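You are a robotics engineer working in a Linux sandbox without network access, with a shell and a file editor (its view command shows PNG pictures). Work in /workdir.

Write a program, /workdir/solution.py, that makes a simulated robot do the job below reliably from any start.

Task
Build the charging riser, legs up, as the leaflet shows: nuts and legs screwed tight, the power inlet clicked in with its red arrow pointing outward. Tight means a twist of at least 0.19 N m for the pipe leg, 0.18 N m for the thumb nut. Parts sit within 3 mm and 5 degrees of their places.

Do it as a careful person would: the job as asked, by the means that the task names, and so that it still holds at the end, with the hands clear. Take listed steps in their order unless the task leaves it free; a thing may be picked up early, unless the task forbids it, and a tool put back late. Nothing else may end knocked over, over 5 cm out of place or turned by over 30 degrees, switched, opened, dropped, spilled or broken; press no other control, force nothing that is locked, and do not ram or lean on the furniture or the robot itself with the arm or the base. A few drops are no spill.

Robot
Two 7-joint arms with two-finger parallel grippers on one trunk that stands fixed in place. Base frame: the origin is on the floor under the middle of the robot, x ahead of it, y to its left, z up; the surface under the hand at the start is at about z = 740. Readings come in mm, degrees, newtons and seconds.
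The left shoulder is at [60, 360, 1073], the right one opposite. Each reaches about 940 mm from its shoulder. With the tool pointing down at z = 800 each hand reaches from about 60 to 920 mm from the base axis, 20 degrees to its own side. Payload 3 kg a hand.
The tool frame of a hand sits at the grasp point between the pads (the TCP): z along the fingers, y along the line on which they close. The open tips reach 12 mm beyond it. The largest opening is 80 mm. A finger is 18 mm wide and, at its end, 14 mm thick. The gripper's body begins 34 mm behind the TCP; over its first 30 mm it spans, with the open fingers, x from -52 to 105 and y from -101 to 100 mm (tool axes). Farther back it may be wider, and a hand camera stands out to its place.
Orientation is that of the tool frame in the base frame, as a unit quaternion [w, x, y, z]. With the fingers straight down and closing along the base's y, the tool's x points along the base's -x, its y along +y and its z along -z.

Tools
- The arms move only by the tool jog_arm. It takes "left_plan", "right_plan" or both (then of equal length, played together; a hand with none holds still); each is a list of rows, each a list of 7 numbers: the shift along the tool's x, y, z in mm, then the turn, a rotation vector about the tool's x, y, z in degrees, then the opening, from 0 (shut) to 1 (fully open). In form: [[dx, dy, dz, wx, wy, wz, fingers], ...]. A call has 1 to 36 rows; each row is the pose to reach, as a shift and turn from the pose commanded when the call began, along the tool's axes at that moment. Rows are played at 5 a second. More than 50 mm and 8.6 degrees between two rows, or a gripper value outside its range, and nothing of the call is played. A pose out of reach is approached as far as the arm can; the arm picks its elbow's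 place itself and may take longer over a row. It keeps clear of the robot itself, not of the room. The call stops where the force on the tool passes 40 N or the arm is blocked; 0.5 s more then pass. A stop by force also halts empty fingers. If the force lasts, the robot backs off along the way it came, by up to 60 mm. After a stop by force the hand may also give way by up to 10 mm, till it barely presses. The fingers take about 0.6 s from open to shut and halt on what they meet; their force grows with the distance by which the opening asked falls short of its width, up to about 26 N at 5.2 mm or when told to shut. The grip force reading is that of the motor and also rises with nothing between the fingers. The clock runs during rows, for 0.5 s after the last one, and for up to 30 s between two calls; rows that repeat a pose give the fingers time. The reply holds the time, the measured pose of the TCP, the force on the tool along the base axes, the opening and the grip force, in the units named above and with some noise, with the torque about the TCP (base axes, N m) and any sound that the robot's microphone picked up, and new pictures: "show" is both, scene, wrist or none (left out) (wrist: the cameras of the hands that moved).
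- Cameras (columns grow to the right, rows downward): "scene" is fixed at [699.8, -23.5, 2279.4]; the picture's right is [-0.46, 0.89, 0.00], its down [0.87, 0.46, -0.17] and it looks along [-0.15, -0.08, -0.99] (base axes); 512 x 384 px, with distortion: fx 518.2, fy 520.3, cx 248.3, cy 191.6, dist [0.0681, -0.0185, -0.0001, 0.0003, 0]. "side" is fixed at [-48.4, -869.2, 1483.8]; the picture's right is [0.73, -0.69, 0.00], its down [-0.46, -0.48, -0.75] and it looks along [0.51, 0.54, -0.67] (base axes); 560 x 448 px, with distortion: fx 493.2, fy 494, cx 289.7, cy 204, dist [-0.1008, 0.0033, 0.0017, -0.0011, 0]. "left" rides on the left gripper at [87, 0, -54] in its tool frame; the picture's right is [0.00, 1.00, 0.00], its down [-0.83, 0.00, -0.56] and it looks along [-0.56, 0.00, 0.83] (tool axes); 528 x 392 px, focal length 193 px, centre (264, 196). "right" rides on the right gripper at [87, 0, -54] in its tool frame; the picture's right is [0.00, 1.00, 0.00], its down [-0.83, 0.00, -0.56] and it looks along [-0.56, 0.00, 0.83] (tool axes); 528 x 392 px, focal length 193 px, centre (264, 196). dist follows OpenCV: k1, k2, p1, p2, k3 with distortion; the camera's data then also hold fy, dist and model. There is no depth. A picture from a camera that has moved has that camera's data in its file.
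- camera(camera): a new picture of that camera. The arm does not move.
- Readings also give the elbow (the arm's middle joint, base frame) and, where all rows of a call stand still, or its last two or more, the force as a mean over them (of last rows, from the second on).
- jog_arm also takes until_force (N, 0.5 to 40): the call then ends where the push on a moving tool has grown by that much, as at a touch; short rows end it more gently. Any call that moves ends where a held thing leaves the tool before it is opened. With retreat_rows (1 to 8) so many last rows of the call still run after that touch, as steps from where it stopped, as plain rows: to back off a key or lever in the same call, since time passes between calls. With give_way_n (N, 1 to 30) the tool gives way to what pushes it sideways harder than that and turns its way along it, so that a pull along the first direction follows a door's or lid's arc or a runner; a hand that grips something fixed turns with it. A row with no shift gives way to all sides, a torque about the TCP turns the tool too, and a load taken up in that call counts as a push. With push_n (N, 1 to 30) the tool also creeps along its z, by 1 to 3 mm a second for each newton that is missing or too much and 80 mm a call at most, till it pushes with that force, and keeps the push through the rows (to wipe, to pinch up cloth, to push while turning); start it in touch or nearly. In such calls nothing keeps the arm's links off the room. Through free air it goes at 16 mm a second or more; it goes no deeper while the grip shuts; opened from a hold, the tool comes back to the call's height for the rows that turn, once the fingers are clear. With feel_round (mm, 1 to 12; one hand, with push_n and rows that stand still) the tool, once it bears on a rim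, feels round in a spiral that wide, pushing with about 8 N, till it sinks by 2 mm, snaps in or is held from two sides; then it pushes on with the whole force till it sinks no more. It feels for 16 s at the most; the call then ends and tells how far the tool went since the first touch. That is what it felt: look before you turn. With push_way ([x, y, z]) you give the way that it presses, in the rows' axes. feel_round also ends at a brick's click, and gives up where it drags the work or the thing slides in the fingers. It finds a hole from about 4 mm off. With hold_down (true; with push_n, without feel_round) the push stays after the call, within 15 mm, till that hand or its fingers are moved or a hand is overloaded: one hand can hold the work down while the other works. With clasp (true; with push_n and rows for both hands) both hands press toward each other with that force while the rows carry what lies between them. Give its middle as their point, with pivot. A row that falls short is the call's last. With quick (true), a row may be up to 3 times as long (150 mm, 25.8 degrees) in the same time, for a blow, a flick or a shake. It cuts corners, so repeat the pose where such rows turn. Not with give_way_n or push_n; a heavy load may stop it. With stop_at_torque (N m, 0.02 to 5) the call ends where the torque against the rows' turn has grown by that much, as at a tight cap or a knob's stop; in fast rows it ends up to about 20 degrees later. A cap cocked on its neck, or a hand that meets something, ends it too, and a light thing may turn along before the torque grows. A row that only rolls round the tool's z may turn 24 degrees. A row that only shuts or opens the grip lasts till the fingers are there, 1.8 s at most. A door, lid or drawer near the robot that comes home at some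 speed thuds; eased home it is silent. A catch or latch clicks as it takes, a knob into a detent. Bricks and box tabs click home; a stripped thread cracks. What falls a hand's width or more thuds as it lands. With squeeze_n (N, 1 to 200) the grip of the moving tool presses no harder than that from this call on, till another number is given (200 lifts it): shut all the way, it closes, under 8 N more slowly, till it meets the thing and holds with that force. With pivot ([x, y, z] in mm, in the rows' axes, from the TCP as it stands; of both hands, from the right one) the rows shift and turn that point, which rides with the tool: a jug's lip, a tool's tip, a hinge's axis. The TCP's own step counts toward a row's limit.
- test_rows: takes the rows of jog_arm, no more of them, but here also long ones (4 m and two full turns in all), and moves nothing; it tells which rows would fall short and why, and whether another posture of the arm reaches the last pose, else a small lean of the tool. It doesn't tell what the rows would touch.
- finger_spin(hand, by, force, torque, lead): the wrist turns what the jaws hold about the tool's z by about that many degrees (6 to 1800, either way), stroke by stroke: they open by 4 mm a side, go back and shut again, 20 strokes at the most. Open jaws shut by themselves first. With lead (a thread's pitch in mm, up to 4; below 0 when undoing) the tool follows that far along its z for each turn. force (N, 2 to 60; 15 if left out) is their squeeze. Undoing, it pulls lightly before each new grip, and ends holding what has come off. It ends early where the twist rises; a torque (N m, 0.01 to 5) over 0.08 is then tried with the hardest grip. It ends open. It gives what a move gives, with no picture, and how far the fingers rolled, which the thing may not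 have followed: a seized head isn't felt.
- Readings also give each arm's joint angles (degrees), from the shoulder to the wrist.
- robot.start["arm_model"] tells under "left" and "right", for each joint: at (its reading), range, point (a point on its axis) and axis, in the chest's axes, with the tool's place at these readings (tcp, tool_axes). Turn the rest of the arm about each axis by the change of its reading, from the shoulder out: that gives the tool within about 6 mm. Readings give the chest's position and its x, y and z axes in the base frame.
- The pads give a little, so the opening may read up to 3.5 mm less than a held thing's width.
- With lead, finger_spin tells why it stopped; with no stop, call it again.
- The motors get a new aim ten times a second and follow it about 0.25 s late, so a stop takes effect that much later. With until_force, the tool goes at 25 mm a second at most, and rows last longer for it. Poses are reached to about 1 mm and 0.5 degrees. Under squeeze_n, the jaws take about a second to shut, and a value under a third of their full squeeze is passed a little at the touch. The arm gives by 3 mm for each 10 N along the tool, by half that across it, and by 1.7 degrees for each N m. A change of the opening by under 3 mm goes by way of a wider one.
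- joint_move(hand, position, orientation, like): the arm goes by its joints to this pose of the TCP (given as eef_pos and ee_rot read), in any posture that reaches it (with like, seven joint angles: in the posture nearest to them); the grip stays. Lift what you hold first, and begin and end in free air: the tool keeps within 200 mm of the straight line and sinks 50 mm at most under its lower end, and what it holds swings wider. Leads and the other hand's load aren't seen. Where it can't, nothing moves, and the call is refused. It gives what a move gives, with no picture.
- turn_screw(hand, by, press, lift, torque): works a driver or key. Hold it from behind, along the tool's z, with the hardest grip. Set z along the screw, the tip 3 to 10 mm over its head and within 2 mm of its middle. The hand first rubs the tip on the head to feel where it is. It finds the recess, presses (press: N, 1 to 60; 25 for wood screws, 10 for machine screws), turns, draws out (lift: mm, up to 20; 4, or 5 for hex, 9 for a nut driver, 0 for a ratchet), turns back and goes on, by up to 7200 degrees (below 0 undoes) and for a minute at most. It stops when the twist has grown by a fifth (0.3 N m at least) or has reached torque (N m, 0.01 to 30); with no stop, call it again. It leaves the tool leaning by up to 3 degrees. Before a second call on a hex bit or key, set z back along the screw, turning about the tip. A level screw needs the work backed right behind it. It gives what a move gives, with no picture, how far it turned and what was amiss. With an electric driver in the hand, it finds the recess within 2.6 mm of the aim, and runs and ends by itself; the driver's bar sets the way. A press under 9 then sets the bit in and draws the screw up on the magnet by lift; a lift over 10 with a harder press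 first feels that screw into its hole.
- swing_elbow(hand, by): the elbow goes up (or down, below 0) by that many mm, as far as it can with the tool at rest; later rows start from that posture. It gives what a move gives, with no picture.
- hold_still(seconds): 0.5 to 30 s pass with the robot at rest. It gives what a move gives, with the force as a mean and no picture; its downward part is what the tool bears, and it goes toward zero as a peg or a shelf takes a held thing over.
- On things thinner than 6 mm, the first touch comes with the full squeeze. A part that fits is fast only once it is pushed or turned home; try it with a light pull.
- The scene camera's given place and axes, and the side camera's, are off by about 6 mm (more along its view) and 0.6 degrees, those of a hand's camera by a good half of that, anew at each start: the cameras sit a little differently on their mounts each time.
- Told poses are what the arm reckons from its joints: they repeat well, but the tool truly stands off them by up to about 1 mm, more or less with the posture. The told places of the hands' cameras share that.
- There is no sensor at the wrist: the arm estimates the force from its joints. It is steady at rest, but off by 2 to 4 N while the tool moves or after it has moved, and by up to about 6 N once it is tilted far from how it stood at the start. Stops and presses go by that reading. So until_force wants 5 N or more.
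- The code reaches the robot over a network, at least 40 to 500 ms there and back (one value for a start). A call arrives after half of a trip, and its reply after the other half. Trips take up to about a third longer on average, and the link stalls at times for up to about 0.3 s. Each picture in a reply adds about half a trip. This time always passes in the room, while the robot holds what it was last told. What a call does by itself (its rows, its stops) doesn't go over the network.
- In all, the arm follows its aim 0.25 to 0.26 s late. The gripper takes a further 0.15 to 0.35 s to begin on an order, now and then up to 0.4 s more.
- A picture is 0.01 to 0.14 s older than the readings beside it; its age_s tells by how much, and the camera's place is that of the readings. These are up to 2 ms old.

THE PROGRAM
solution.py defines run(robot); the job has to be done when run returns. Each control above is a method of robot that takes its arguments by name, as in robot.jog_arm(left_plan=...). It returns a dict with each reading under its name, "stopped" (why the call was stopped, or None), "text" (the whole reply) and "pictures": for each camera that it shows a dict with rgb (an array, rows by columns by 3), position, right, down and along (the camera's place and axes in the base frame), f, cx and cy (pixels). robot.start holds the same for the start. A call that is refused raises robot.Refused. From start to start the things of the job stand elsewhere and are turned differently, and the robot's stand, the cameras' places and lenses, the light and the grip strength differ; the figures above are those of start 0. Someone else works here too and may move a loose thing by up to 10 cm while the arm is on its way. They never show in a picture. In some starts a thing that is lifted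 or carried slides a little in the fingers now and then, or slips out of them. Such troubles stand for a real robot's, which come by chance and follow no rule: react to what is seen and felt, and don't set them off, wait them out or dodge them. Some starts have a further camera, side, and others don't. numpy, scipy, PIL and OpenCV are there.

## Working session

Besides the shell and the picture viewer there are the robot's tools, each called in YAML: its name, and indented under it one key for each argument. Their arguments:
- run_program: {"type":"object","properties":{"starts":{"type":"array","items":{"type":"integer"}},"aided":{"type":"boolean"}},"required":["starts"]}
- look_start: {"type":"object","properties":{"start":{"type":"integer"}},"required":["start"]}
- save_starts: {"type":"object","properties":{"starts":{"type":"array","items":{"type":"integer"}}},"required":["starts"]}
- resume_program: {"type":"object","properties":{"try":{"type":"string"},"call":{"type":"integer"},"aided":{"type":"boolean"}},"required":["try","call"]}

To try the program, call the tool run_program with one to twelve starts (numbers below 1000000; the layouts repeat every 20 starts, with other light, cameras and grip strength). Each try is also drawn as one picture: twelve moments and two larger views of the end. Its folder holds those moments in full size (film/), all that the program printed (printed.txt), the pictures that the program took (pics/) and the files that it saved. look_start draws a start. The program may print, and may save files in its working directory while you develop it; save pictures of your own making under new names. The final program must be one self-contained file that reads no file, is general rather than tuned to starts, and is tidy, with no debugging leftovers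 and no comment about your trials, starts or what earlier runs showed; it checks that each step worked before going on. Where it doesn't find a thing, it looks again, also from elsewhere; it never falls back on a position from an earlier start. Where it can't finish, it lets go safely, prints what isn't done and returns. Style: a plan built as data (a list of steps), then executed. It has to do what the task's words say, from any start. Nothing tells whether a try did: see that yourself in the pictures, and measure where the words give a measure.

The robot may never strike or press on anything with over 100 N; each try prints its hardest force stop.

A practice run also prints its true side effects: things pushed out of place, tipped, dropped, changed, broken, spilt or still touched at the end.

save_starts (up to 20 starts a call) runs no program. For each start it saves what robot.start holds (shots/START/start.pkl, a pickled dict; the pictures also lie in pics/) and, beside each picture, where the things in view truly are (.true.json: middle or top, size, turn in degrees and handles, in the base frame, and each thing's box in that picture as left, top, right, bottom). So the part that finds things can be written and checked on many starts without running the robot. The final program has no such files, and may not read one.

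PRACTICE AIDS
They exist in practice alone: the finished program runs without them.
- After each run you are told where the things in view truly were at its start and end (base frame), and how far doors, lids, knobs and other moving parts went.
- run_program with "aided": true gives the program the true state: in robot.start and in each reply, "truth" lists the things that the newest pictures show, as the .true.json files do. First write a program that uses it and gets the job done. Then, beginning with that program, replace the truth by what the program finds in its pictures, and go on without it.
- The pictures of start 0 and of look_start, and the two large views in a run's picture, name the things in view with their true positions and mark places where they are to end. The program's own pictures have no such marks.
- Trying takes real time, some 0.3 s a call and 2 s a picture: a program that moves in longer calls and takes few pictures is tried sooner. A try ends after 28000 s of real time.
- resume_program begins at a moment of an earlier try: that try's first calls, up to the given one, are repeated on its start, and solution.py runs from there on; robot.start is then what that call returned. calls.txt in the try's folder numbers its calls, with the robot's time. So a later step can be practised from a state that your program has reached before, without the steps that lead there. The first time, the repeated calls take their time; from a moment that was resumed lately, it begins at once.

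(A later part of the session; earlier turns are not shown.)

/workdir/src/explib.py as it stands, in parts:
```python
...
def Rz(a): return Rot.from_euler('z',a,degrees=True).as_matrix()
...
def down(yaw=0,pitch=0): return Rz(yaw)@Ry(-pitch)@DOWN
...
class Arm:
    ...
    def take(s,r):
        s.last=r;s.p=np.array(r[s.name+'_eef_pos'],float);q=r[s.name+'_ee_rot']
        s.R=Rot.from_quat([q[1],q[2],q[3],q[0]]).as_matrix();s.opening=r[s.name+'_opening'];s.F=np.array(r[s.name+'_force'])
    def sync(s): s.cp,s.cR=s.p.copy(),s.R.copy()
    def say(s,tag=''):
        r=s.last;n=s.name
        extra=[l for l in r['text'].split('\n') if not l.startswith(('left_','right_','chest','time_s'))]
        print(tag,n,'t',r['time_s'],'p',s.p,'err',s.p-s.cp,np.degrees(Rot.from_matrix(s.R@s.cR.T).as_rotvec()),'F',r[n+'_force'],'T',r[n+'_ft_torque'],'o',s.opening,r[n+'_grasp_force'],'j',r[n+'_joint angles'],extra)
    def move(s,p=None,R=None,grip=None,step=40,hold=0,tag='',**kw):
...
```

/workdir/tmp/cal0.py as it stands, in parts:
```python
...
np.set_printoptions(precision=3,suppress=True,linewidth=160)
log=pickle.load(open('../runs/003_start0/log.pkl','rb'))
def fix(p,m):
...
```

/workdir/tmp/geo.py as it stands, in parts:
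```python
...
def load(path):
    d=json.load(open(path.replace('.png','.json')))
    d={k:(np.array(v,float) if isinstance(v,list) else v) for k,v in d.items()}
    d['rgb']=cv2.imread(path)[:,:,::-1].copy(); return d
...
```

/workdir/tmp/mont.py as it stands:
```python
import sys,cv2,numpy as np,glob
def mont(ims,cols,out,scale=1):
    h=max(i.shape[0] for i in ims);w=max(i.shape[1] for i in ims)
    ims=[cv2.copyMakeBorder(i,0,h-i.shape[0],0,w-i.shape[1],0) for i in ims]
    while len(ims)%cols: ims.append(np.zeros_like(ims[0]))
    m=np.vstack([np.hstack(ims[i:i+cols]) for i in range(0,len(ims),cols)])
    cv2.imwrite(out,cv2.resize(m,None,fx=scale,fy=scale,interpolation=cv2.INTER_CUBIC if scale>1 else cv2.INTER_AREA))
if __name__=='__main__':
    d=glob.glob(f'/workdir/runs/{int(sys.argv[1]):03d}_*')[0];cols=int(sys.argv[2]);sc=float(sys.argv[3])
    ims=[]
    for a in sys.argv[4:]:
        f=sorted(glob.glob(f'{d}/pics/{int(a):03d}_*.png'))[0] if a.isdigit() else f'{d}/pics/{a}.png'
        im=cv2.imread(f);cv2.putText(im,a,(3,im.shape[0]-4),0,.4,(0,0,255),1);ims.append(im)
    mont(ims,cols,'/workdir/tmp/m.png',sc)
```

View /workdir/tmp/m2.png

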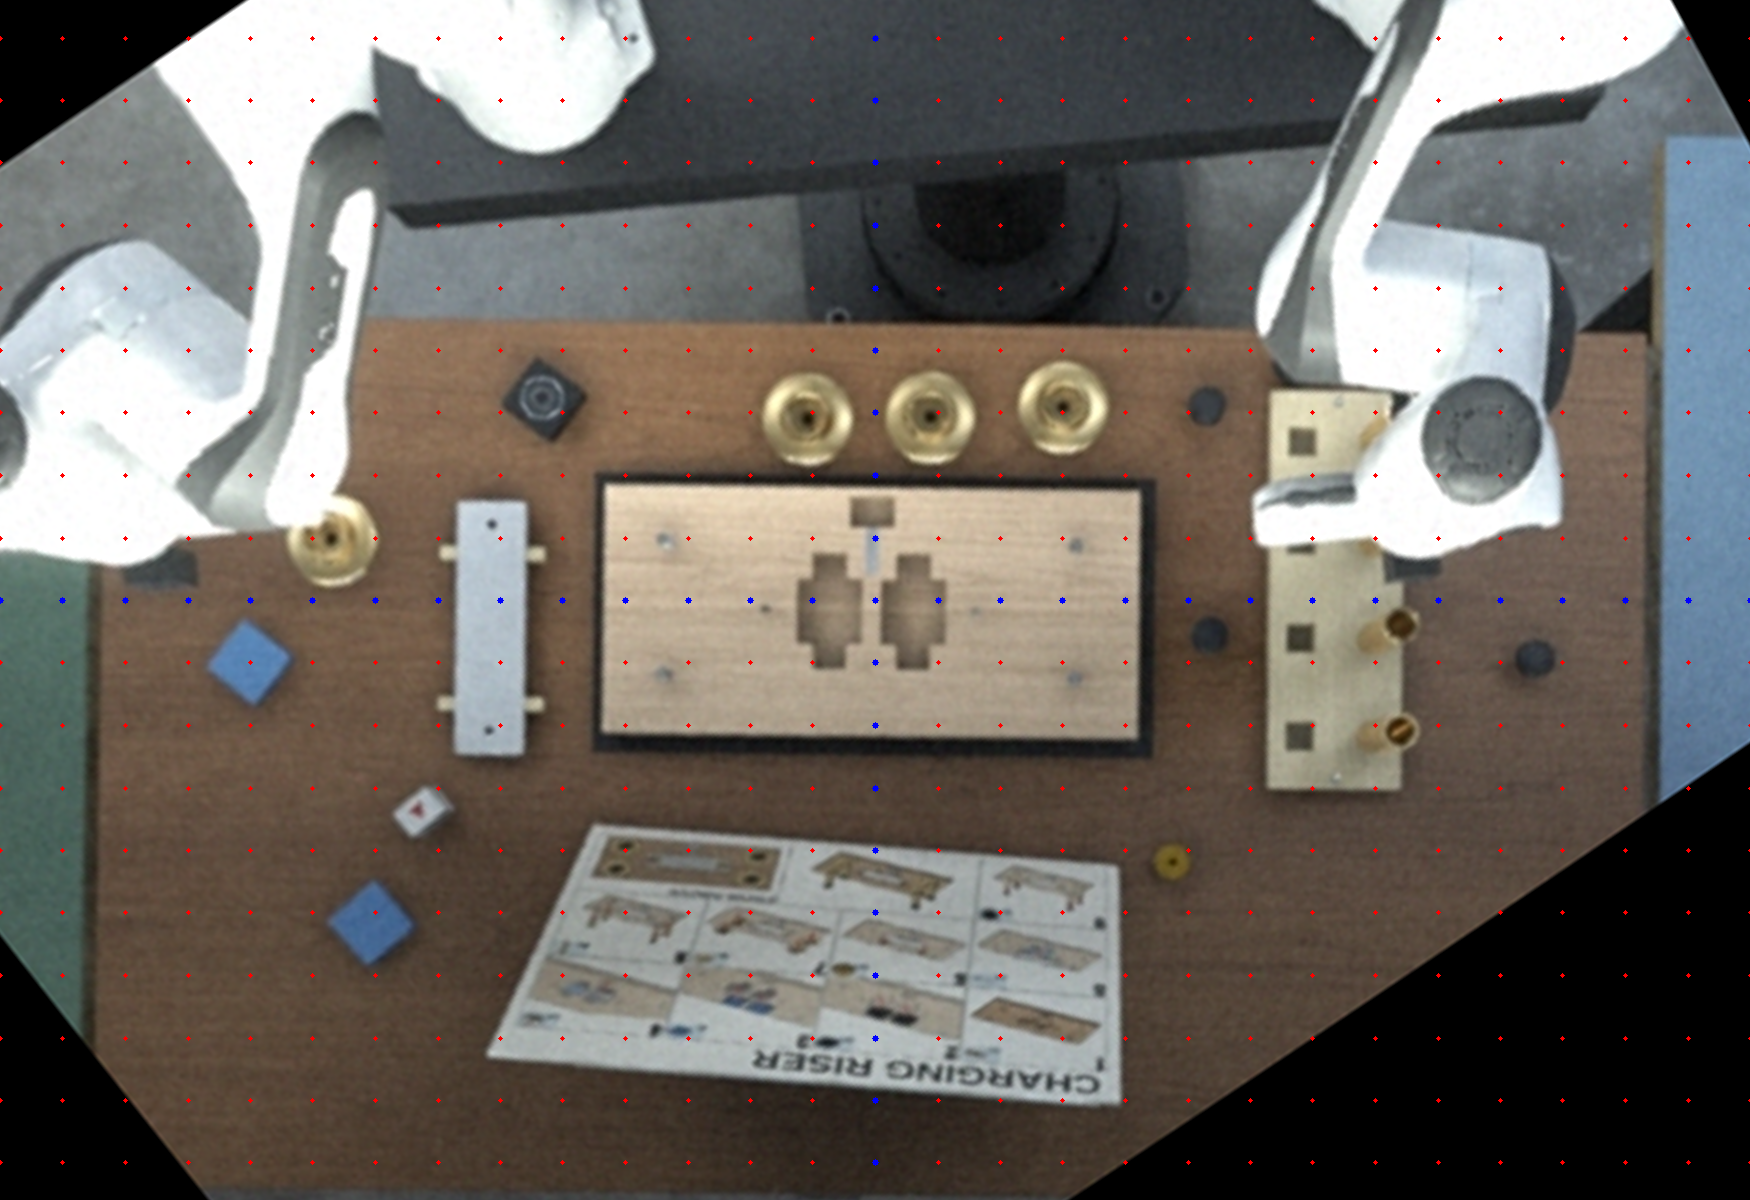

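```bash
cd /workdir; cat > src/exp2.py <<'E'
LOG=[]
BOARD={'right':np.array([526.15,-132.42,770.65]),'left':np.array([526.39,-131.63,769.57])}
BIAS={'right':np.array([.5,.2,0]),'left':np.array([-.55,-.15,0])}
def B(A,x,y,z): return BOARD[A.name]+Rz(-6)@[x,y,z]
def shot(A,tag):
    r=A.robot.camera(camera=A.name);LOG.append((A.name,tag,r['pictures'][A.name],A.opening));return r
def exact(A,p,M=None,n=2,**kw):
    p=np.array(p,float)+BIAS[A.name];M=A.cR if M is None else M
    A.move(p,M,hold=1,**kw)
    for k in range(n):
        e=p-A.p
        if np.linalg.norm(e[:2])<.25:break
        A.move(A.cp+e,tag=' fix');print('    left',A.p-p)
def up(A,z,**kw): return A.move([A.cp[0],A.cp[1],z],**kw)
def pick(A,name,xy,yaw,z,w,sq=200,hover=45,travel=860):
    if A.cp[2]<travel-1: up(A,travel)
    A.move([xy[0],xy[1],max(travel,z+hover)],down(yaw),grip=min(1,(w+20)/80))
    exact(A,[xy[0],xy[1],z+hover],n=0);shot(A,name+' hover')
    exact(A,[xy[0],xy[1],z],step=15,n=1)
    A.move(grip=0,hold=1,squeeze_n=sq,tag='grip '+name);shot(A,name+' grip')
    up(A,travel)
def done(): pickle.dump(LOG,open('log.pkl','wb'))
E
sed -i "s/extra=\[l for l in r\['text'\].split('\\\\n') if not l.startswith(('left_','right_','chest','time_s'))\]/extra=[l for l in r['text'].split('\\\\n') if not l.startswith(('left_','right_','chest','time_s','left joints','right joints'))]/" src/explib.py; sed -i "s/,'j',r\[n+'_joint angles'\],extra/,'j',np.round(r[n+'_joint angles']).astype(int) if tag.startswith('grip') else '',extra or ''/" src/explib.py; grep -n "extra" src/explib.py
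cat src/explib.py src/exp2.py - > solution.py <<'E'
def run(robot):
  L,R=Arm(robot,'left'),Arm(robot,'right')
  try:
    for rows in ([[0,0,100,0,0,0,1]],[[-500,0,100,0,0,0,1]],[[230,70,0,0,0,0,1],[230,70,270,0,0,0,1]],[[0,0,0,0,0,170,1]]):
        t=time.time();r=robot.test_rows(right_plan=rows);print(time.time()-t,{k:v for k,v in r.items() if k!='truth'})
    L.move([450,400,1050])
    for xy,yaw,y in (((331.5,-378.0),48,33),((350.4,-655.8),27,-33)):
        pick(R,'coil',xy,yaw,740.6+5.5+12,50)
        R.move(B(R,0,y,90),down(84));exact(R,B(R,0,y,17.5+8));r=shot(R,'coil over')
        up(R,770.65-23+17.5-2,step=4,until_force=8,tag='insert')
        R.move(grip=57/80,hold=1,tag='open');up(R,830);shot(R,'coil done')
    print({k:v for k,v in r.items() if k not in('truth','pictures')})
    for xy,yaw,y,sq in (((734.2,-554.2),36.2,33,8),((517.4,-631.8),47,-33,200)):
        pick(R,'foam',xy,yaw,740.6+2+12,49,sq=sq)
        R.move(B(R,0,y,90),down(84));exact(R,B(R,0,y,14+8));shot(R,'foam over')
        up(R,770.65-8+14-2,step=4,until_force=6,tag='insert')
        R.move(grip=57/80,hold=1,tag='open');up(R,830);shot(R,'foam done')
    pick(R,'inlet',(649.4,-501.5),-55.2,740.6+28,24)
    R.move(B(R,-78.5,0,90),down(84));exact(R,B(R,-78.5,0,28+8));shot(R,'inlet over')
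    up(R,770.65-14+28-2,step=4,until_force=8,tag='insert')
    R.move(hold=8,push_n=15,tag='push')
    R.move(hold=8,push_n=25,tag='push')
    R.move(grip=45/80,hold=1,tag='open');up(R,830);shot(R,'inlet done')
    pick(R,'plate',(509.1,-435.5),-6,752.6-1+12,54)
    R.move(B(R,0,0,90),down(84));exact(R,B(R,0,0,11+17+6));shot(R,'plate over')
    up(R,770.65+11-1,step=4,until_force=8,tag='insert')
    R.move(grip=70/80,hold=1,tag='open');up(R,850);shot(R,'plate done')
    R.move([450,-450,950],down(0))
  finally: done()
E
```

```text
18:        extra=[l for l in r['text'].split('\n') if not l.startswith(('left_','right_','chest','time_s','left joints','right joints'))]
19:        print(tag,n,'t',r['time_s'],'p',s.p,'err',s.p-s.cp,np.degrees(Rot.from_matrix(s.R@s.cR.T).as_rotvec()),'F',r[n+'_force'],'T',r[n+'_ft_torque'],'o',s.opening,r[n+'_grasp_force'],'j',np.round(r[n+'_joint angles']).astype(int) if tag.startswith('grip') else '',extra or '')
```

run_program:
  starts: [0]
  aided: true

```text
start 0: the program ran to its end; ended at 175 s after 111 calls; force stops 0; side effects: none; picture: runs/004_start0/film.png
truly, at the start (base frame, mm): leg flange middle [374.0, 35.0, 750.0], turned -93.0 degrees; foot glide middle [388.0, 147.0, 754.0], turned 138.0 degrees; leg flange middle [372.0, -72.0, 750.0], turned -102.0 degrees; foot glide middle [360.0, 218.0, 754.0], turned -178.0 degrees; leg flange middle [365.0, -170.0, 750.0], turned -96.0 degrees; foot glide middle [569.0, 132.0, 754.0], turned 32.0 degrees; leg flange middle [426.0, -558.0, 750.0], turned 90.0 degrees; foot glide middle [611.0, 388.0, 754.0], turned 45.0 degrees; charging coil unit middle [332.0, -377.0, 747.0], turned 48.0 degrees; foam pad middle [735.0, -553.0, 744.0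], turned -144.0 degrees; charging coil unit middle [351.0, -655.0, 747.0], turned -153.0 degrees; foam pad middle [518.0, -631.0, 744.0], turned 137.0 degrees; cover plate middle [510.0, -435.0, 754.0], turned -6.0 degrees; pipe leg middle [429.0, 278.0, 817.0], turned -96.0 degrees; pipe leg middle [506.0, 270.0, 817.0], turned -96.0 degrees; pipe leg middle [584.0, 262.0, 817.0], turned -96.0 degrees
truly, at the end (base frame, mm): leg flange middle [374.0, 35.0, 750.0], turned -93.0 degrees; foot glide middle [388.0, 147.0, 754.0], turned 138.0 degrees; leg flange middle [372.0, -72.0, 750.0], turned -102.0 degrees; foot glide middle [360.0, 218.0, 754.0], turned -178.0 degrees; leg flange middle [365.0, -170.0, 750.0], turned -96.0 degrees; foot glide middle [569.0, 132.0, 754.0], turned 32.0 degrees; leg flange middle [426.0, -558.0, 750.0], turned 90.0 degrees; foot glide middle [611.0, 388.0, 754.0], turned 45.0 degrees; charging coil unit middle [332.0, -380.0, 747.0], turned 40.0 degrees; foam pad middle [529.0, -98.0, 751.0], turned -96.0 degrees; charging coil unit middle [522.0, -164.0, 754.0], turned -96.0 degrees; foam pad middle [523.0, -165.0, 766.0], turned 174.0 degrees; cover plate middle [527.0, -131.0, 773.0], turned 84.0 degrees; pipe leg middle [429.0, 278.0, 817.0], turned -96.0 degrees; pipe leg middle [506.0, 270.0, 817.0], turned -96.0 degrees; pipe leg middle [584.0, 262.0, 817.0], turned -96.0 degrees
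, 0.09, 0.06] o 23.4 26.3 j  
open right t 144.1 p [ 448.7 -124.   785.7] err [-0.1  0.   0. ] [-0.16  0.01 -0.  ] F [-0.1, 2.7, -1.6] T [-0.26, -0.02, 0.03] o 45.2 0.1 j  
 right t 145.4 p [ 448.6 -123.5  820. ] err [ -0.2   0.5 -10. ] [-0.16  0.01 -0.  ] F [0.6, 2.3, -0.8] T [-0.34, 0.07, 0.02] o 45.2 0.0 j  
 right t 147.0 p [ 448.7 -123.   850.6] err [-0.1  1.  -9.4] [0. 0. 0.] F [0.0, 2.1, -1.0] T [-0.26, 0.11, -0.06] o 45.2 0.0 j  
 right t 150.3 p [ 509.5 -434.8  851.9] err [ 0.4  0.7 -8.1] [-0.1   0.35  0.04] F [1.3, 2.9, -1.7] T [-0.39, 0.18, -0.06] o 74.1 0.0 j  
 right t 151.8 p [ 510.1 -435.   801.5] err [ 0.5  0.3 -7.1] [-0.22  0.24  0.16] F [-0.4, 2.2, -0.4] T [-0.28, 0.0, -0.1] o 74.1 0.0 j  
 right t 154.0 p [ 510.1 -434.9  756.1] err [ 0.5  0.4 -7.5] [-0.22  0.24  0.16] F [0.5, 2.4, -1.1] T [-0.26, 0.16, 0.1] o 74.1 0.1 j  
 fix right t 155.1 p [ 509.  -435.2  763.1] err [-0.1  0.5 -8. ] [-0.22  0.24  0.16] F [1.4, 1.2, -2.3] T [-0.25, 0.27, 0.01] o 74.1 0.1 j  
    left [-0.6  0.1 -0.5]
grip plate right t 157.2 p [ 509.1 -435.   763.1] err [ 0.   0.7 -8. ] [-0.22  0.24  0.16] F [0.9, 0.7, -2.0] T [-0.18, 0.04, -0.11] o 53.8 26.0 j [-116  -58  117  136   82   50  -55] 
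 right t 159.3 p [ 509.5 -434.9  852.3] err [ 0.4  0.8 -7.7] [-0.22  0.24  0.16] F [-0.3, 1.1, -2.1] T [-0.22, 0.12, 0.01] o 53.8 26.4 j  
 right t 162.5 p [ 525.9 -131.3  851.4] err [-0.25  1.12 -9.25] [-0.24  0.09 -0.  ] F [-0.5, 0.1, -2.1] T [-0.01, -0.14, -0.04] o 53.8 26.1 j  
 right t 164.0 p [ 526.4 -131.6  795.1] err [-0.25  0.62 -9.55] [-0.08  0.09 -0.16] F [1.1, 2.2, -2.6] T [-0.31, 0.19, 0.07] o 53.8 25.7 j  
 fix right t 165.1 p [ 526.7 -132.2  805.2] err [-0.2   0.64 -9.  ] [-0.24  0.09 -0.08] F [0.8, 1.2, -2.0] T [-0.16, 0.16, 0.02] o 53.8 25.8 j  
    left [0.05 0.02 0.55]
insert right t 168.1 p [ 527.6 -132.5  783.9] err [0.7  0.34 3.25] [-0.16  0.01 -0.08] F [-0.2, -0.8, 0.9] T [-0.09, 0.05, 0.02] o 53.8 25.5 j  ["stopped in row 8 (right hand): the force on the tool changed by as much as was asked; the commanded pose now lies on the row's line, as far along as the tool got"]
open right t 170.2 p [ 527.6 -132.5  783.9] err [0. 0. 0.] [0. 0. 0.] F [0.5, 0.1, 1.0] T [-0.14, 0.08, 0.09] o 69.8 0.0 j  
 right t 171.6 p [ 527.4 -132.8  849.5] err [-0.2 -0.3 -0.5] [-0.   -0.   -0.09] F [0.2, 1.1, 0.0] T [-0.22, 0.13, 0.05] o 69.8 0.1 j  
 right t 175.2 p [ 450.1 -449.3  951. ] err [0.1 0.7 1. ] [0.   0.11 0.34] F [-0.3, 2.2, 0.2] T [-0.3, 0.07, 0.1] o 69.8 0.1 j
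```

```bash
cd /workdir; f=runs/004_start0/printed.txt; head -4 $f | cut -c1-900; sed -n 5,24p $f | cut -c1-330; grep -E "^(grip|insert|push|open|    left)" $f | tail -n +5| sed 's/ right t//; s/ T \[[^]]*\]//' | cut -c1-330
```

```text
0.4084043502807617 {'stopped': None, 'text': 'every row is in reach', 'every row is in reach': '', 'pictures': {}}
0.8094954490661621 {'stopped': None, 'text': 'right hand would fall short: row 1 (row 1: the arm is stretched; short by 176.0 mm and 0.0 degrees; no clear posture reaches the last pose from here)', 'right hand would fall short': 'row 1 (row 1: the arm is stretched; short by 176.0 mm and 0.0 degrees; no clear posture reaches the last pose from here)', 'pictures': {}}
0.6945438385009766 {'stopped': None, 'text': 'right hand would fall short: row 2 (row 2: joint 2, 4 at its end (1 is at the shoulder); short by 197.0 mm and 0.0 degrees; another posture of the arm reaches the last pose)', 'right hand would fall short': 'row 2 (row 2: joint 2, 4 at its end (1 is at the shoulder); short by 197.0 mm and 0.0 degrees; another posture of the arm reaches the last pose)', 'pictures': {}}
0.6247463226318359 {'stopped': None, 'text': 'every row is in reach', 'every row is in reach': '', 'pictures': {}}
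 left t 4.0 p [ 450.3  399.9 1050.5] err [ 0.3 -0.1  0.5] [-0.23 -0.   -0.11] F [-0.4, -1.5, 1.2] T [-0.02, -0.13, -0.02] o 80.0 0.1 j  
 right t 8.8 p [ 330.9 -377.8  860.7] err [-0.6  0.2  0.7] [-0.3   0.12  0.31] F [0.1, 0.5, 0.4] T [-0.22, -0.03, 0.12] o 69.8 0.1 j  
 right t 10.4 p [ 332.2 -378.   803.5] err [ 0.2 -0.2  0.4] [-0.2   0.16  0.16] F [0.6, -0.1, -0.2] T [-0.09, 0.17, 0.12] o 69.8 0.0 j  
 right t 12.7 p [ 331.5 -378.   758.7] err [-0.5 -0.2  0.6] [-0.3   0.12  0.16] F [1.2, 0.7, 0.3] T [-0.13, 0.23, 0.02] o 69.8 0.1 j  
 fix right t 13.7 p [ 332.5 -377.4  757.8] err [0.  0.2 0.3] [-0.2   0.16  0.16] F [0.6, 1.3, 0.2] T [-0.15, 0.07, 0.06] o 69.8 0.1 j  
    left [ 0.5  0.4 -0.3]
grip coil right t 15.9 p [ 332.5 -377.4  757.7] err [0.  0.2 0.2] [-0.2   0.16  0.16] F [0.4, 1.1, 0.2] T [-0.16, 0.03, 0.06] o 49.1 26.3 j [ -91  -44  118  164  100   39 -116] 
 right t 18.8 p [ 332.4 -377.5  859.8] err [-0.1  0.1 -0.2] [0.   0.   0.01] F [1.7, 1.9, -0.8] T [-0.31, 0.18, 0.05] o 0.0 18.5 j  ['stopped in row 3 (right hand): the held thing left the tool; the commanded pose is now the measured one']
 right t 21.4 p [529.2 -99.  861.4] err [-0.4   0.6   0.75] [0.01 0.16 0.32] F [0.0, 1.4, 0.6] T [-0.36, 0.06, 0.02] o 0.0 18.8 j  
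 right t 22.9 p [530.4 -99.8 797. ] err [ 0.3  -0.4   0.85] [0.25 0.07 0.09] F [0.0, -0.1, -0.3] T [-0.13, 0.1, 0.0] o 0.0 18.8 j  
 fix right t 23.9 p [529.9 -98.7 795.9] err [0.1 0.3 0.6] [ 0.16 -0.01  0.09] F [0.8, 0.3, 0.0] T [-0.11, 0.22, 0.06] o 0.0 19.0 j  
    left [-0.2   0.7  -0.25]
 fix right t 25.0 p [530.4 -99.8 795.9] err [ 0.4  -0.1   0.35] [0.25 0.07 0.16] F [0.8, 0.8, -0.9] T [-0.12, 0.2, 0.01] o 0.0 18.0 j  
    left [ 0.3  -0.4  -0.25]
insert right t 28.2 p [530.2 -99.2 763.2] err [0.2  0.5  0.05] [0.25 0.07 0.16] F [1.5, 2.7, -1.9] T [-0.3, 0.18, 0.04] o 0.0 19.0 j  
open right t 30.5 p [530.1 -99.3 763.6] err [0.1  0.4  0.45] [ 0.16 -0.01  0.16] F [1.6, 2.3, 0.4] T [-0.26, 0.16, 0.09] o 56.9 0.1 j  
 right t 31.8 p [530.3 -99.9 830. ] err [ 0.3 -0.2  0. ] [ 0.32 -0.02  0.16] F [0.4, 0.9, -1.4] T [-0.15, -0.07, -0.07] o 56.9 0.1 j  
 right t 33.4 p [ 530.  -100.2  860.7] err [ 0.  -0.5  0.7] [ 0.32 -0.02  0.16] F [0.5, 2.0, -1.3] T [-0.3, 0.12, -0.01] o 56.9 0.1 j  
 right t 37.3 p [ 349.9 -655.3  860. ] err [-0.5  0.5  0. ] [0.22 0.05 0.07] F [0.7, 2.3, 1.1] T [-0.32, 0.1, 0.09] o 69.8 0.1 j  
 right t 38.8 p [ 351.4 -655.3  802.7] err [ 0.5  0.3 -0.4] [0.   0.   0.07] F [0.0, -0.2, -0.1] T [0.03, 0.09, 0.09] o 69.8 0.0 j  
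insert 28.2 p [530.2 -99.2 763.2] err [0.2  0.5  0.05] [0.25 0.07 0.16] F [1.5, 2.7, -1.9] o 0.0 19.0 j  
open 30.5 p [530.1 -99.3 763.6] err [0.1  0.4  0.45] [ 0.16 -0.01  0.16] F [1.6, 2.3, 0.4] o 56.9 0.1 j  
    left [0.4 0.2 0.4]
grip coil 44.2 p [ 351.  -655.5  758.4] err [-0.3  0.3 -0.1] [0.   0.   0.07] F [0.7, 0.7, -0.9] o 49.1 25.6 j [-152  -50  120  143   83   42 -127] 
    left [ 1.3  -0.46  0.35]
    left [-0.3   0.54 -0.05]
insert 56.8 p [ 522.8 -164.4  765.3] err [0.2  0.42 2.15] [ 0.  0. -0.] F [-0.1, 2.4, -0.6] o 49.1 25.6 j  ["stopped in row 9 (right hand): the force on the tool changed by as much as was asked; the commanded pose now lies on the row's line, as far along as the tool got"]
open 58.2 p [ 522.7 -164.4  765.3] err [-0.1  0.   0. ] [0. 0. 0.] F [0.2, 1.4, 0.2] o 57.3 0.1 j  
    left [0.7 0.5 0.7]
grip foam 72.3 p [ 735.3 -553.6  755.2] err [ 0.1  0.1 -0.2] [0.33 0.11 0.05] F [1.0, 2.6, -1.9] o 48.8 7.1 j [-155  -74  122   82   68   62  -83] 
    left [ 0.1  -0.4   0.05]
    left [-0.1   0.8   0.05]
insert 83.9 p [529.7 -98.4 774.5] err [-0.1   0.2  -0.15] [-0.08  0.09  0.16] F [-0.6, 0.8, -1.1] o 48.4 6.3 j  
open 85.5 p [529.7 -98.3 774.6] err [-0.1   0.3  -0.05] [-0.08  0.09  0.16] F [-0.9, 0.9, -1.1] o 57.3 0.2 j  
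grip foam 98.2 p [ 517.9 -631.5  754.3] err [ 0.   0.1 -0.3] [-0.05  0.11 -0.08] F [-0.1, 2.8, -0.4] o 48.4 25.9 j [-150  -59  122  122   74   48 -123] 
    left [0.3  0.84 0.65]
    left [0.2  0.74 0.15]
insert 109.8 p [ 522.9 -165.4  776.1] err [-0.3  -0.38  1.45] [0.   0.   0.09] F [-0.5, 1.5, 0.6] o 48.4 25.9 j  ["stopped in row 5 (right hand): the force on the tool changed by as much as was asked; the commanded pose now lies on the row's line, as far along as the tool got"]
open 111.5 p [ 523.  -165.4  776.1] err [0.1 0.  0. ] [0. 0. 0.] F [-0.7, 1.8, 0.7] o 57.3 0.1 j  
    left [-0.4  0.1 -0.5]
grip inlet 125.3 p [ 650.  -501.3  769. ] err [-0.3  0.1 -0.3] [0.15 0.05 0.02] F [2.2, 0.8, -2.2] o 23.0 25.8 j [-135  -71  115  107   77   62    1] 
insert 136.3 p [ 448.7 -124.   785.9] err [0.12 0.01 3.25] [ 0.09  0.08 -0.16] F [0.2, 1.1, -1.9] o 23.0 26.2 j  ['heard: snap', "stopped in row 6 (right hand): the force on the tool changed by as much as was asked; the commanded pose now lies on the row's line, as far along as the tool got"]
push 138.9 p [ 448.7 -124.   785.9] err [0. 0. 0.] [ 0.08 -0.09 -0.  ] F [-5.1, -0.1, 14.6] o 23.0 25.8 j  
push 141.6 p [ 448.8 -124.   785.7] err [ 0.1  0.  -0.2] [ 0.24 -0.09 -0.  ] F [-6.8, -0.6, 23.9] o 23.4 26.3 j  
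open 144.1 p [ 448.7 -124.   785.7] err [-0.1  0.   0. ] [-0.16  0.01 -0.  ] F [-0.1, 2.7, -1.6] o 45.2 0.1 j  
    left [-0.6  0.1 -0.5]
grip plate 157.2 p [ 509.1 -435.   763.1] err [ 0.   0.7 -8. ] [-0.22  0.24  0.16] F [0.9, 0.7, -2.0] o 53.8 26.0 j [-116  -58  117  136   82   50  -55] 
    left [0.05 0.02 0.55]
insert 168.1 p [ 527.6 -132.5  783.9] err [0.7  0.34 3.25] [-0.16  0.01 -0.08] F [-0.2, -0.8, 0.9] o 53.8 25.5 j  ["stopped in row 8 (right hand): the force on the tool changed by as much as was asked; the commanded pose now lies on the row's line, as far along as the tool got"]
open 170.2 p [ 527.6 -132.5  783.9] err [0. 0. 0.] [0. 0. 0.] F [0.5, 0.1, 1.0] o 69.8 0.0 j  
```

```bash
cd /workdir/tmp; cat > showlog.py <<'E'
import pickle,sys
from mont import *
d=glob.glob(f'/workdir/runs/{int(sys.argv[1]):03d}_*')[0]
log=pickle.load(open(d+'/log.pkl','rb'));ims=[]
for i,(n,t,p,o) in enumerate(log):
    if len(sys.argv)>4 and str(i) not in sys.argv[4:]: continue
    im=np.ascontiguousarray(p['rgb'][70:,100:428,::-1]);cv2.putText(im,f'{i} {t}',(3,318),0,.45,(0,0,255),1);ims.append(im)
mont(ims,int(sys.argv[2]),'m.png',float(sys.argv[3]))
E
python3 showlog.py 4 6 1
```

```text
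(no output)
```

View /workdir/tmp/m.png

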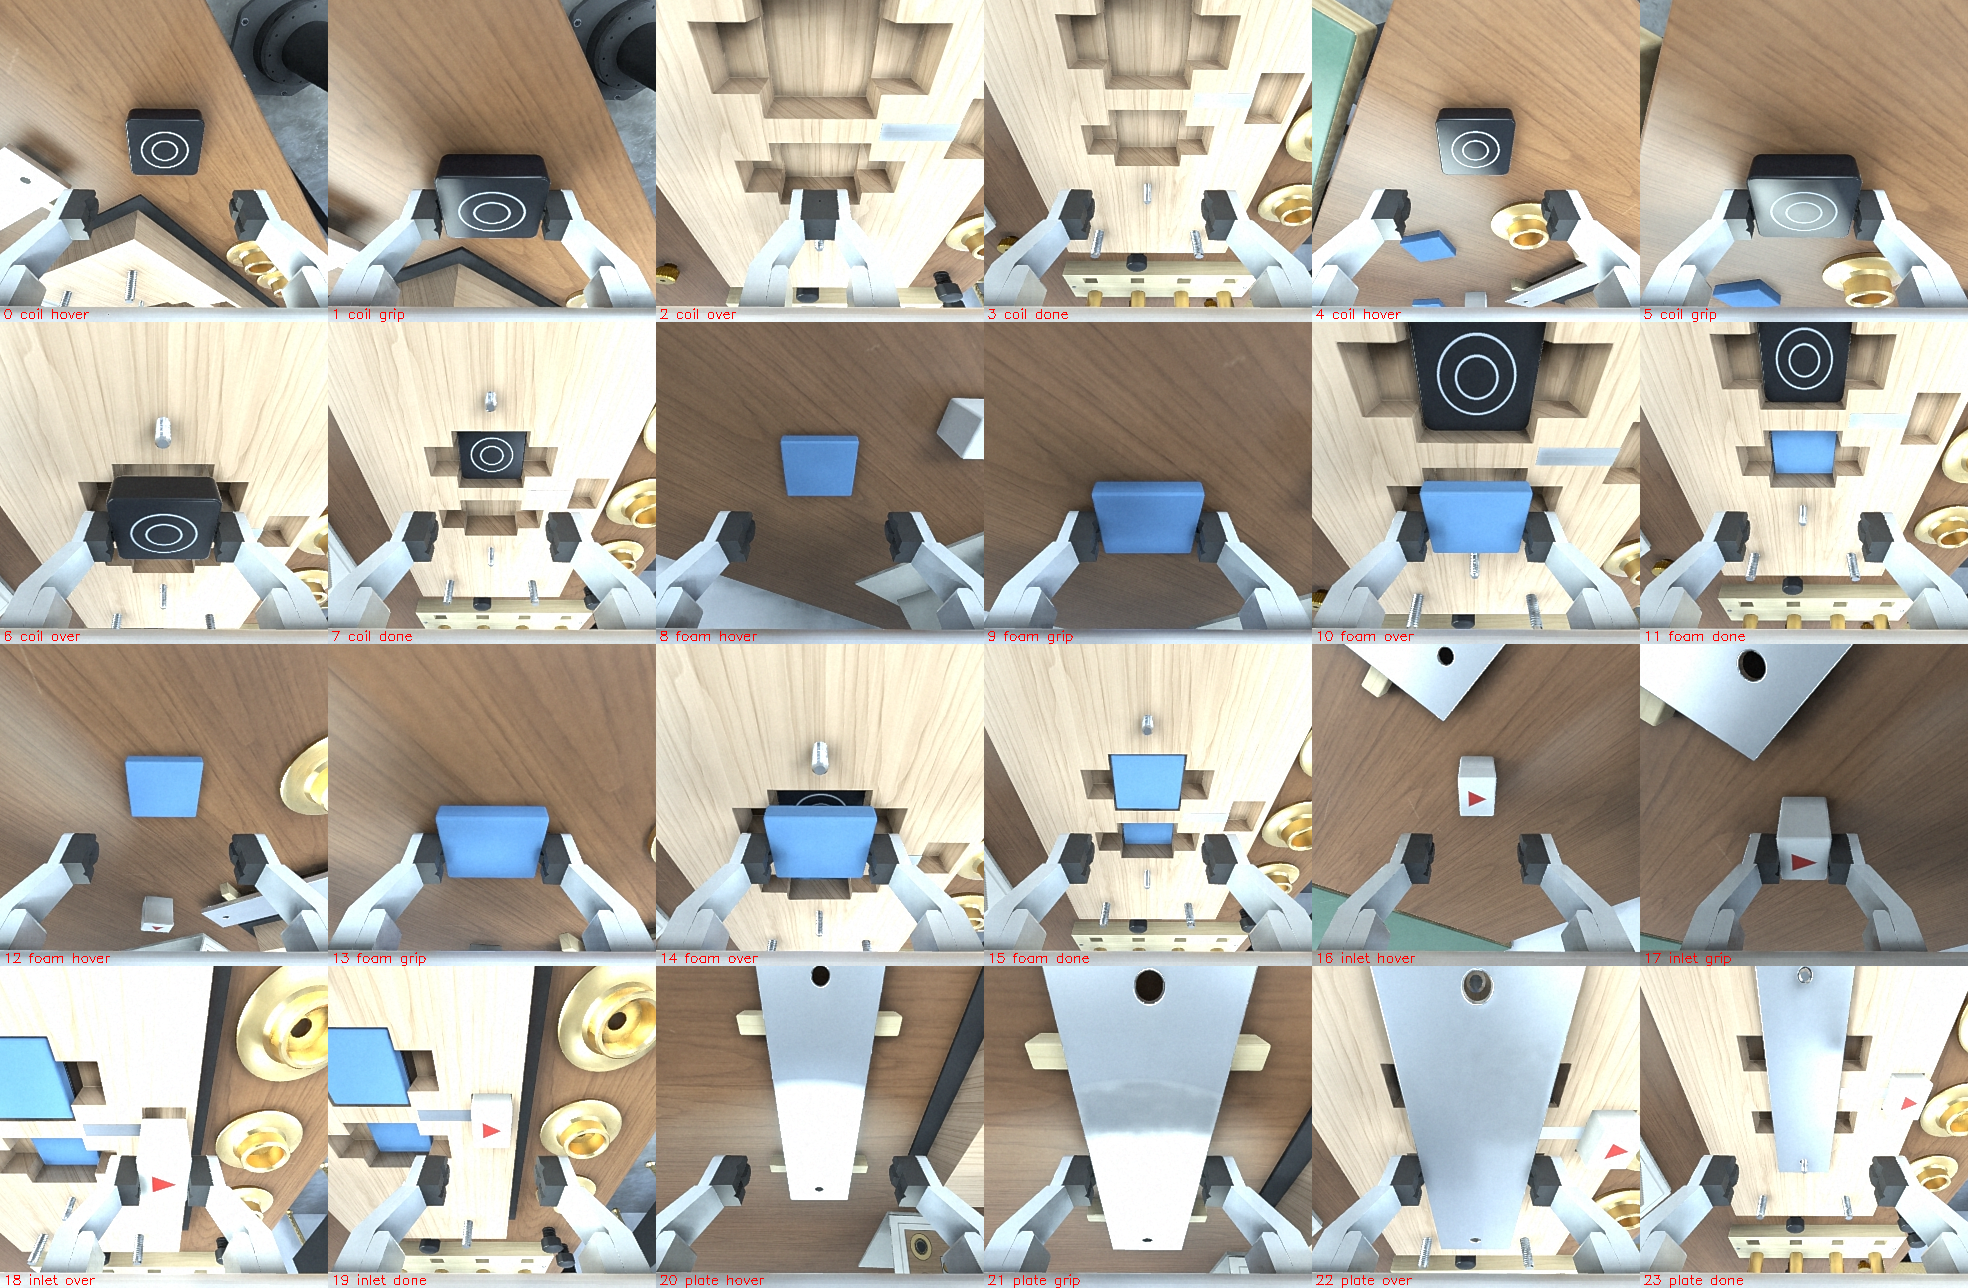

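```bash
cd /workdir; cat src/explib.py src/exp2.py - > solution.py <<'E'
def spin(A,**kw):
    t=time.time();r=A.robot.finger_spin(hand=A.name,**kw);A.take(r);A.say('spin %s %.0fs'%(kw,time.time()-t));A.sync();A.grip=A.opening/80;return r
def run(robot):
  L,R=Arm(robot,'left'),Arm(robot,'right')
  try:
    t=time.time();r=robot.joint_move(hand='right',position=[450,-450,1000],orientation=[0,0,1,0],like=[-12,-10,0,140,0,50,-12]);R.take(r);R.sync();R.say('grip jm %.0f'%(time.time()-t))
    pick(L,'nut',(441.3,394.4),-96,739.6+2+12,30,travel=930)
    L.move(B(L,0,82,160),down(-96));exact(L,B(L,0,82,14+17+6),n=0);shot(L,'nut over')
    up(L,769.6+14+5,step=4,until_force=6,tag='insert');shot(L,'nut on')
    spin(L,by=1800,lead=1,torque=.25,force=15);shot(L,'nut spun')
    spin(L,by=1800,lead=1,torque=.25,force=15);shot(L,'nut spun')
    spin(L,by=1800,lead=1,torque=.25,force=15)
    up(L,850);L.sync();shot(L,'nut done')
    pick(L,'flange',(374,35.3),-6,739.6+9+12,37)
    L.move(B(L,-52,160,90),down(-6));exact(L,B(L,-52,160,21+24+6),n=0);shot(L,'flange over')
    up(L,769.6+21-2,step=4,until_force=8,tag='insert')
    L.move(grip=55/80,hold=1,tag='open');up(L,840);shot(L,'flange done')
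    pick(L,'leg',(584,261.7),-96,759.6+115-15,27,travel=960)
    L.move(B(L,-52,160,190),down(-96));exact(L,B(L,-52,160,100+24+6),n=0);shot(L,'leg over')
    up(L,769.6+100,step=4,until_force=6,tag='insert');shot(L,'leg on')
    spin(L,by=1800,lead=1.5,torque=.28,force=15);shot(L,'leg spun')
    spin(L,by=1800,lead=1.5,torque=.28,force=15)
    up(L,940);L.sync();shot(L,'leg done')
    pick(L,'glide',(611.6,387.9),-96,739.6+14+12,30,travel=950)
    L.move(B(L,-52,160,180),down(-96));exact(L,B(L,-52,160,26+121+8),n=0);shot(L,'glide over')
    up(L,769.6+121+8,step=4,until_force=8,tag='insert')
    L.move(hold=8,push_n=15,tag='push')
    L.move(hold=8,push_n=25,tag='push');shot(L,'glide in')
    L.move(grip=55/80,hold=1,tag='open');up(L,960);shot(L,'glide done')
  finally: done()
E
```

```text
(no output)
```

resume_program:
  try: "004_start0"
  call: 111
  aided: true

```text
start 0: the program ran to its end; ended at 465 s after 75 calls; force stops 5, the hardest at 53 N; side effects: none; picture: runs/005_start0/film.png
truly, at the start (base frame, mm): leg flange middle [374.0, 35.0, 750.0], turned -93.0 degrees; foot glide middle [388.0, 147.0, 754.0], turned 138.0 degrees; leg flange middle [372.0, -72.0, 750.0], turned -102.0 degrees; foot glide middle [360.0, 218.0, 754.0], turned -178.0 degrees; leg flange middle [365.0, -170.0, 750.0], turned -96.0 degrees; foot glide middle [569.0, 132.0, 754.0], turned 32.0 degrees; leg flange middle [426.0, -558.0, 750.0], turned 90.0 degrees; foot glide middle [611.0, 388.0, 754.0], turned 45.0 degrees; charging coil unit middle [332.0, -377.0, 747.0], turned 48.0 degrees; foam pad middle [735.0, -553.0, 744.0], turned -144.0 degrees; charging coil unit middle [351.0, -655.0, 747.0], turned -153.0 degrees; foam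 pad middle [518.0, -631.0, 744.0], turned 137.0 degrees; cover plate middle [510.0, -435.0, 754.0], turned -6.0 degrees; pipe leg middle [429.0, 278.0, 817.0], turned -96.0 degrees; pipe leg middle [506.0, 270.0, 817.0], turned -96.0 degrees; pipe leg middle [584.0, 262.0, 817.0], turned -96.0 degrees
truly, at the end (base frame, mm): leg flange middle [374.0, 35.0, 750.0], turned -93.0 degrees; foot glide middle [388.0, 147.0, 754.0], turned 138.0 degrees; leg flange middle [372.0, -72.0, 750.0], turned -102.0 degrees; foot glide middle [360.0, 218.0, 754.0], turned -178.0 degrees; leg flange middle [365.0, -170.0, 750.0], turned -96.0 degrees; foot glide middle [569.0, 132.0, 754.0], turned 32.0 degrees; leg flange middle [426.0, -558.0, 750.0], turned 90.0 degrees; foot glide middle [611.0, 388.0, 754.0], turned 45.0 degrees; charging coil unit middle [332.0, -380.0, 747.0], turned 40.0 degrees; foam pad middle [529.0, -98.0, 751.0], turned -96.0 degrees; charging coil unit middle [522.0, -163.0, 754.0], turned -96.0 degrees; foam pad middle [523.0, -164.0, 766.0], turned 174.0 degrees; cover plate middle [527.0, -130.0, 773.0], turned 84.0 degrees; pipe leg middle [429.0, 278.0, 817.0], turned -96.0 degrees; pipe leg middle [506.0, 270.0, 817.0], turned -96.0 degrees; pipe leg middle [584.0, 262.0, 817.0], turned -96.0 degrees
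2, -0.1] T [-0.2, -0.39, 0.0] o 3.9 0.2 j [ -35   71   72  129  -89   63 -209] ['stops so far: 4, the hardest at 53 N', 'stopped in row 1 (left hand): the force on the tool passed its limit at 40 N (the readings are from after the stop); the commanded pose is now the measured one']
 left t 450.8 p [445.4  29.7 784.1] err [  -0.1   -0.1 -165.9] [-0.1  -0.06 -0.  ] F [-1.0, 1.3, -0.8] T [-0.14, -0.4, -0.07] o 0.0 20.9 j  ['left hand out of reach, approached as far as the arm can: row 1 (row 1: joint 7 at its end (1 is at the shoulder); short by 33.0 mm and 0.0 degrees)', 'stops so far: 4, the hardest at 53 N']
 left t 451.9 p [445.4  29.7 784.1] err [ -46.     -3.23 -165.47] [ -4.23   0.9  155.34] F [-0.8, 0.9, -0.7] T [-0.11, -0.38, -0.07] o 0.0 20.6 j  ['left hand out of reach, approached as far as the arm can: row 1 (row 1: joint 7 at its end (1 is at the shoulder); short by 2.0 mm and 8.0 degrees)', 'stops so far: 4, the hardest at 53 N']
 left t 453.1 p [446.2  29.1 783.5] err [ -44.65   -3.68 -141.07] [ -4.48   0.46 155.33] F [-6.5, 9.5, 18.7] T [0.68, 0.69, 0.07] o 11.3 0.1 j  ['stops so far: 5, the hardest at 53 N', 'stopped in row 2 (left hand): the force on the tool passed its limit at 45 N (the readings are from after the stop); the commanded pose is now the measured one']
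insert left t 454.9 p [445.8  29.3 787.5] err [  -0.4    0.2 -111.1] [-0.06  0.1  -0.  ] F [-0.2, -2.7, -0.4] T [0.29, -0.12, -0.03] o 0.0 0.1 j  ['left hand out of reach, approached as far as the arm can: row 2 (row 2: joint 7 at its end (1 is at the shoulder); short by 4.0 mm and 0.0 degrees)', 'stops so far: 5, the hardest at 53 N']
push left t 457.5 p [446.   29.  783.6] err [  -0.2   -0.1 -115. ] [0.26 0.01 0.01] F [-3.2, 2.3, 16.7] T [0.19, -0.13, 0.17] o 0.4 1.5 j  ['stops so far: 5, the hardest at 53 N']
push left t 460.2 p [446.1  28.9 783.5] err [ 0.1 -0.1 -0.1] [0. 0. 0.] F [-4.2, 4.4, 24.5] T [0.25, -0.08, 0.11] o 0.8 1.7 j  ['stops so far: 5, the hardest at 53 N']
open left t 463.2 p [446.4  29.  783.4] err [ 0.3  0.1 -0.1] [ 0.06 -0.1   0.  ] F [-0.2, -2.6, 0.4] T [0.14, -0.12, 0.03] o 55.0 0.0 j  ['stops so far: 5, the hardest at 53 N']
 left t 464.2 p [446.1  29.2 792.1] err [   0.     0.3 -167.9] [-0.4  -0.23 -0.01] F [0.8, -1.5, -0.5] T [0.08, -0.16, -0.01] o 55.0 0.1 j  ['left hand out of reach, approached as far as the arm can: row 1 (row 1: joint 7 at its end (1 is at the shoulder); short by 17.0 mm and 0.0 degrees)', 'stops so far: 5, the hardest at 53 N']
```

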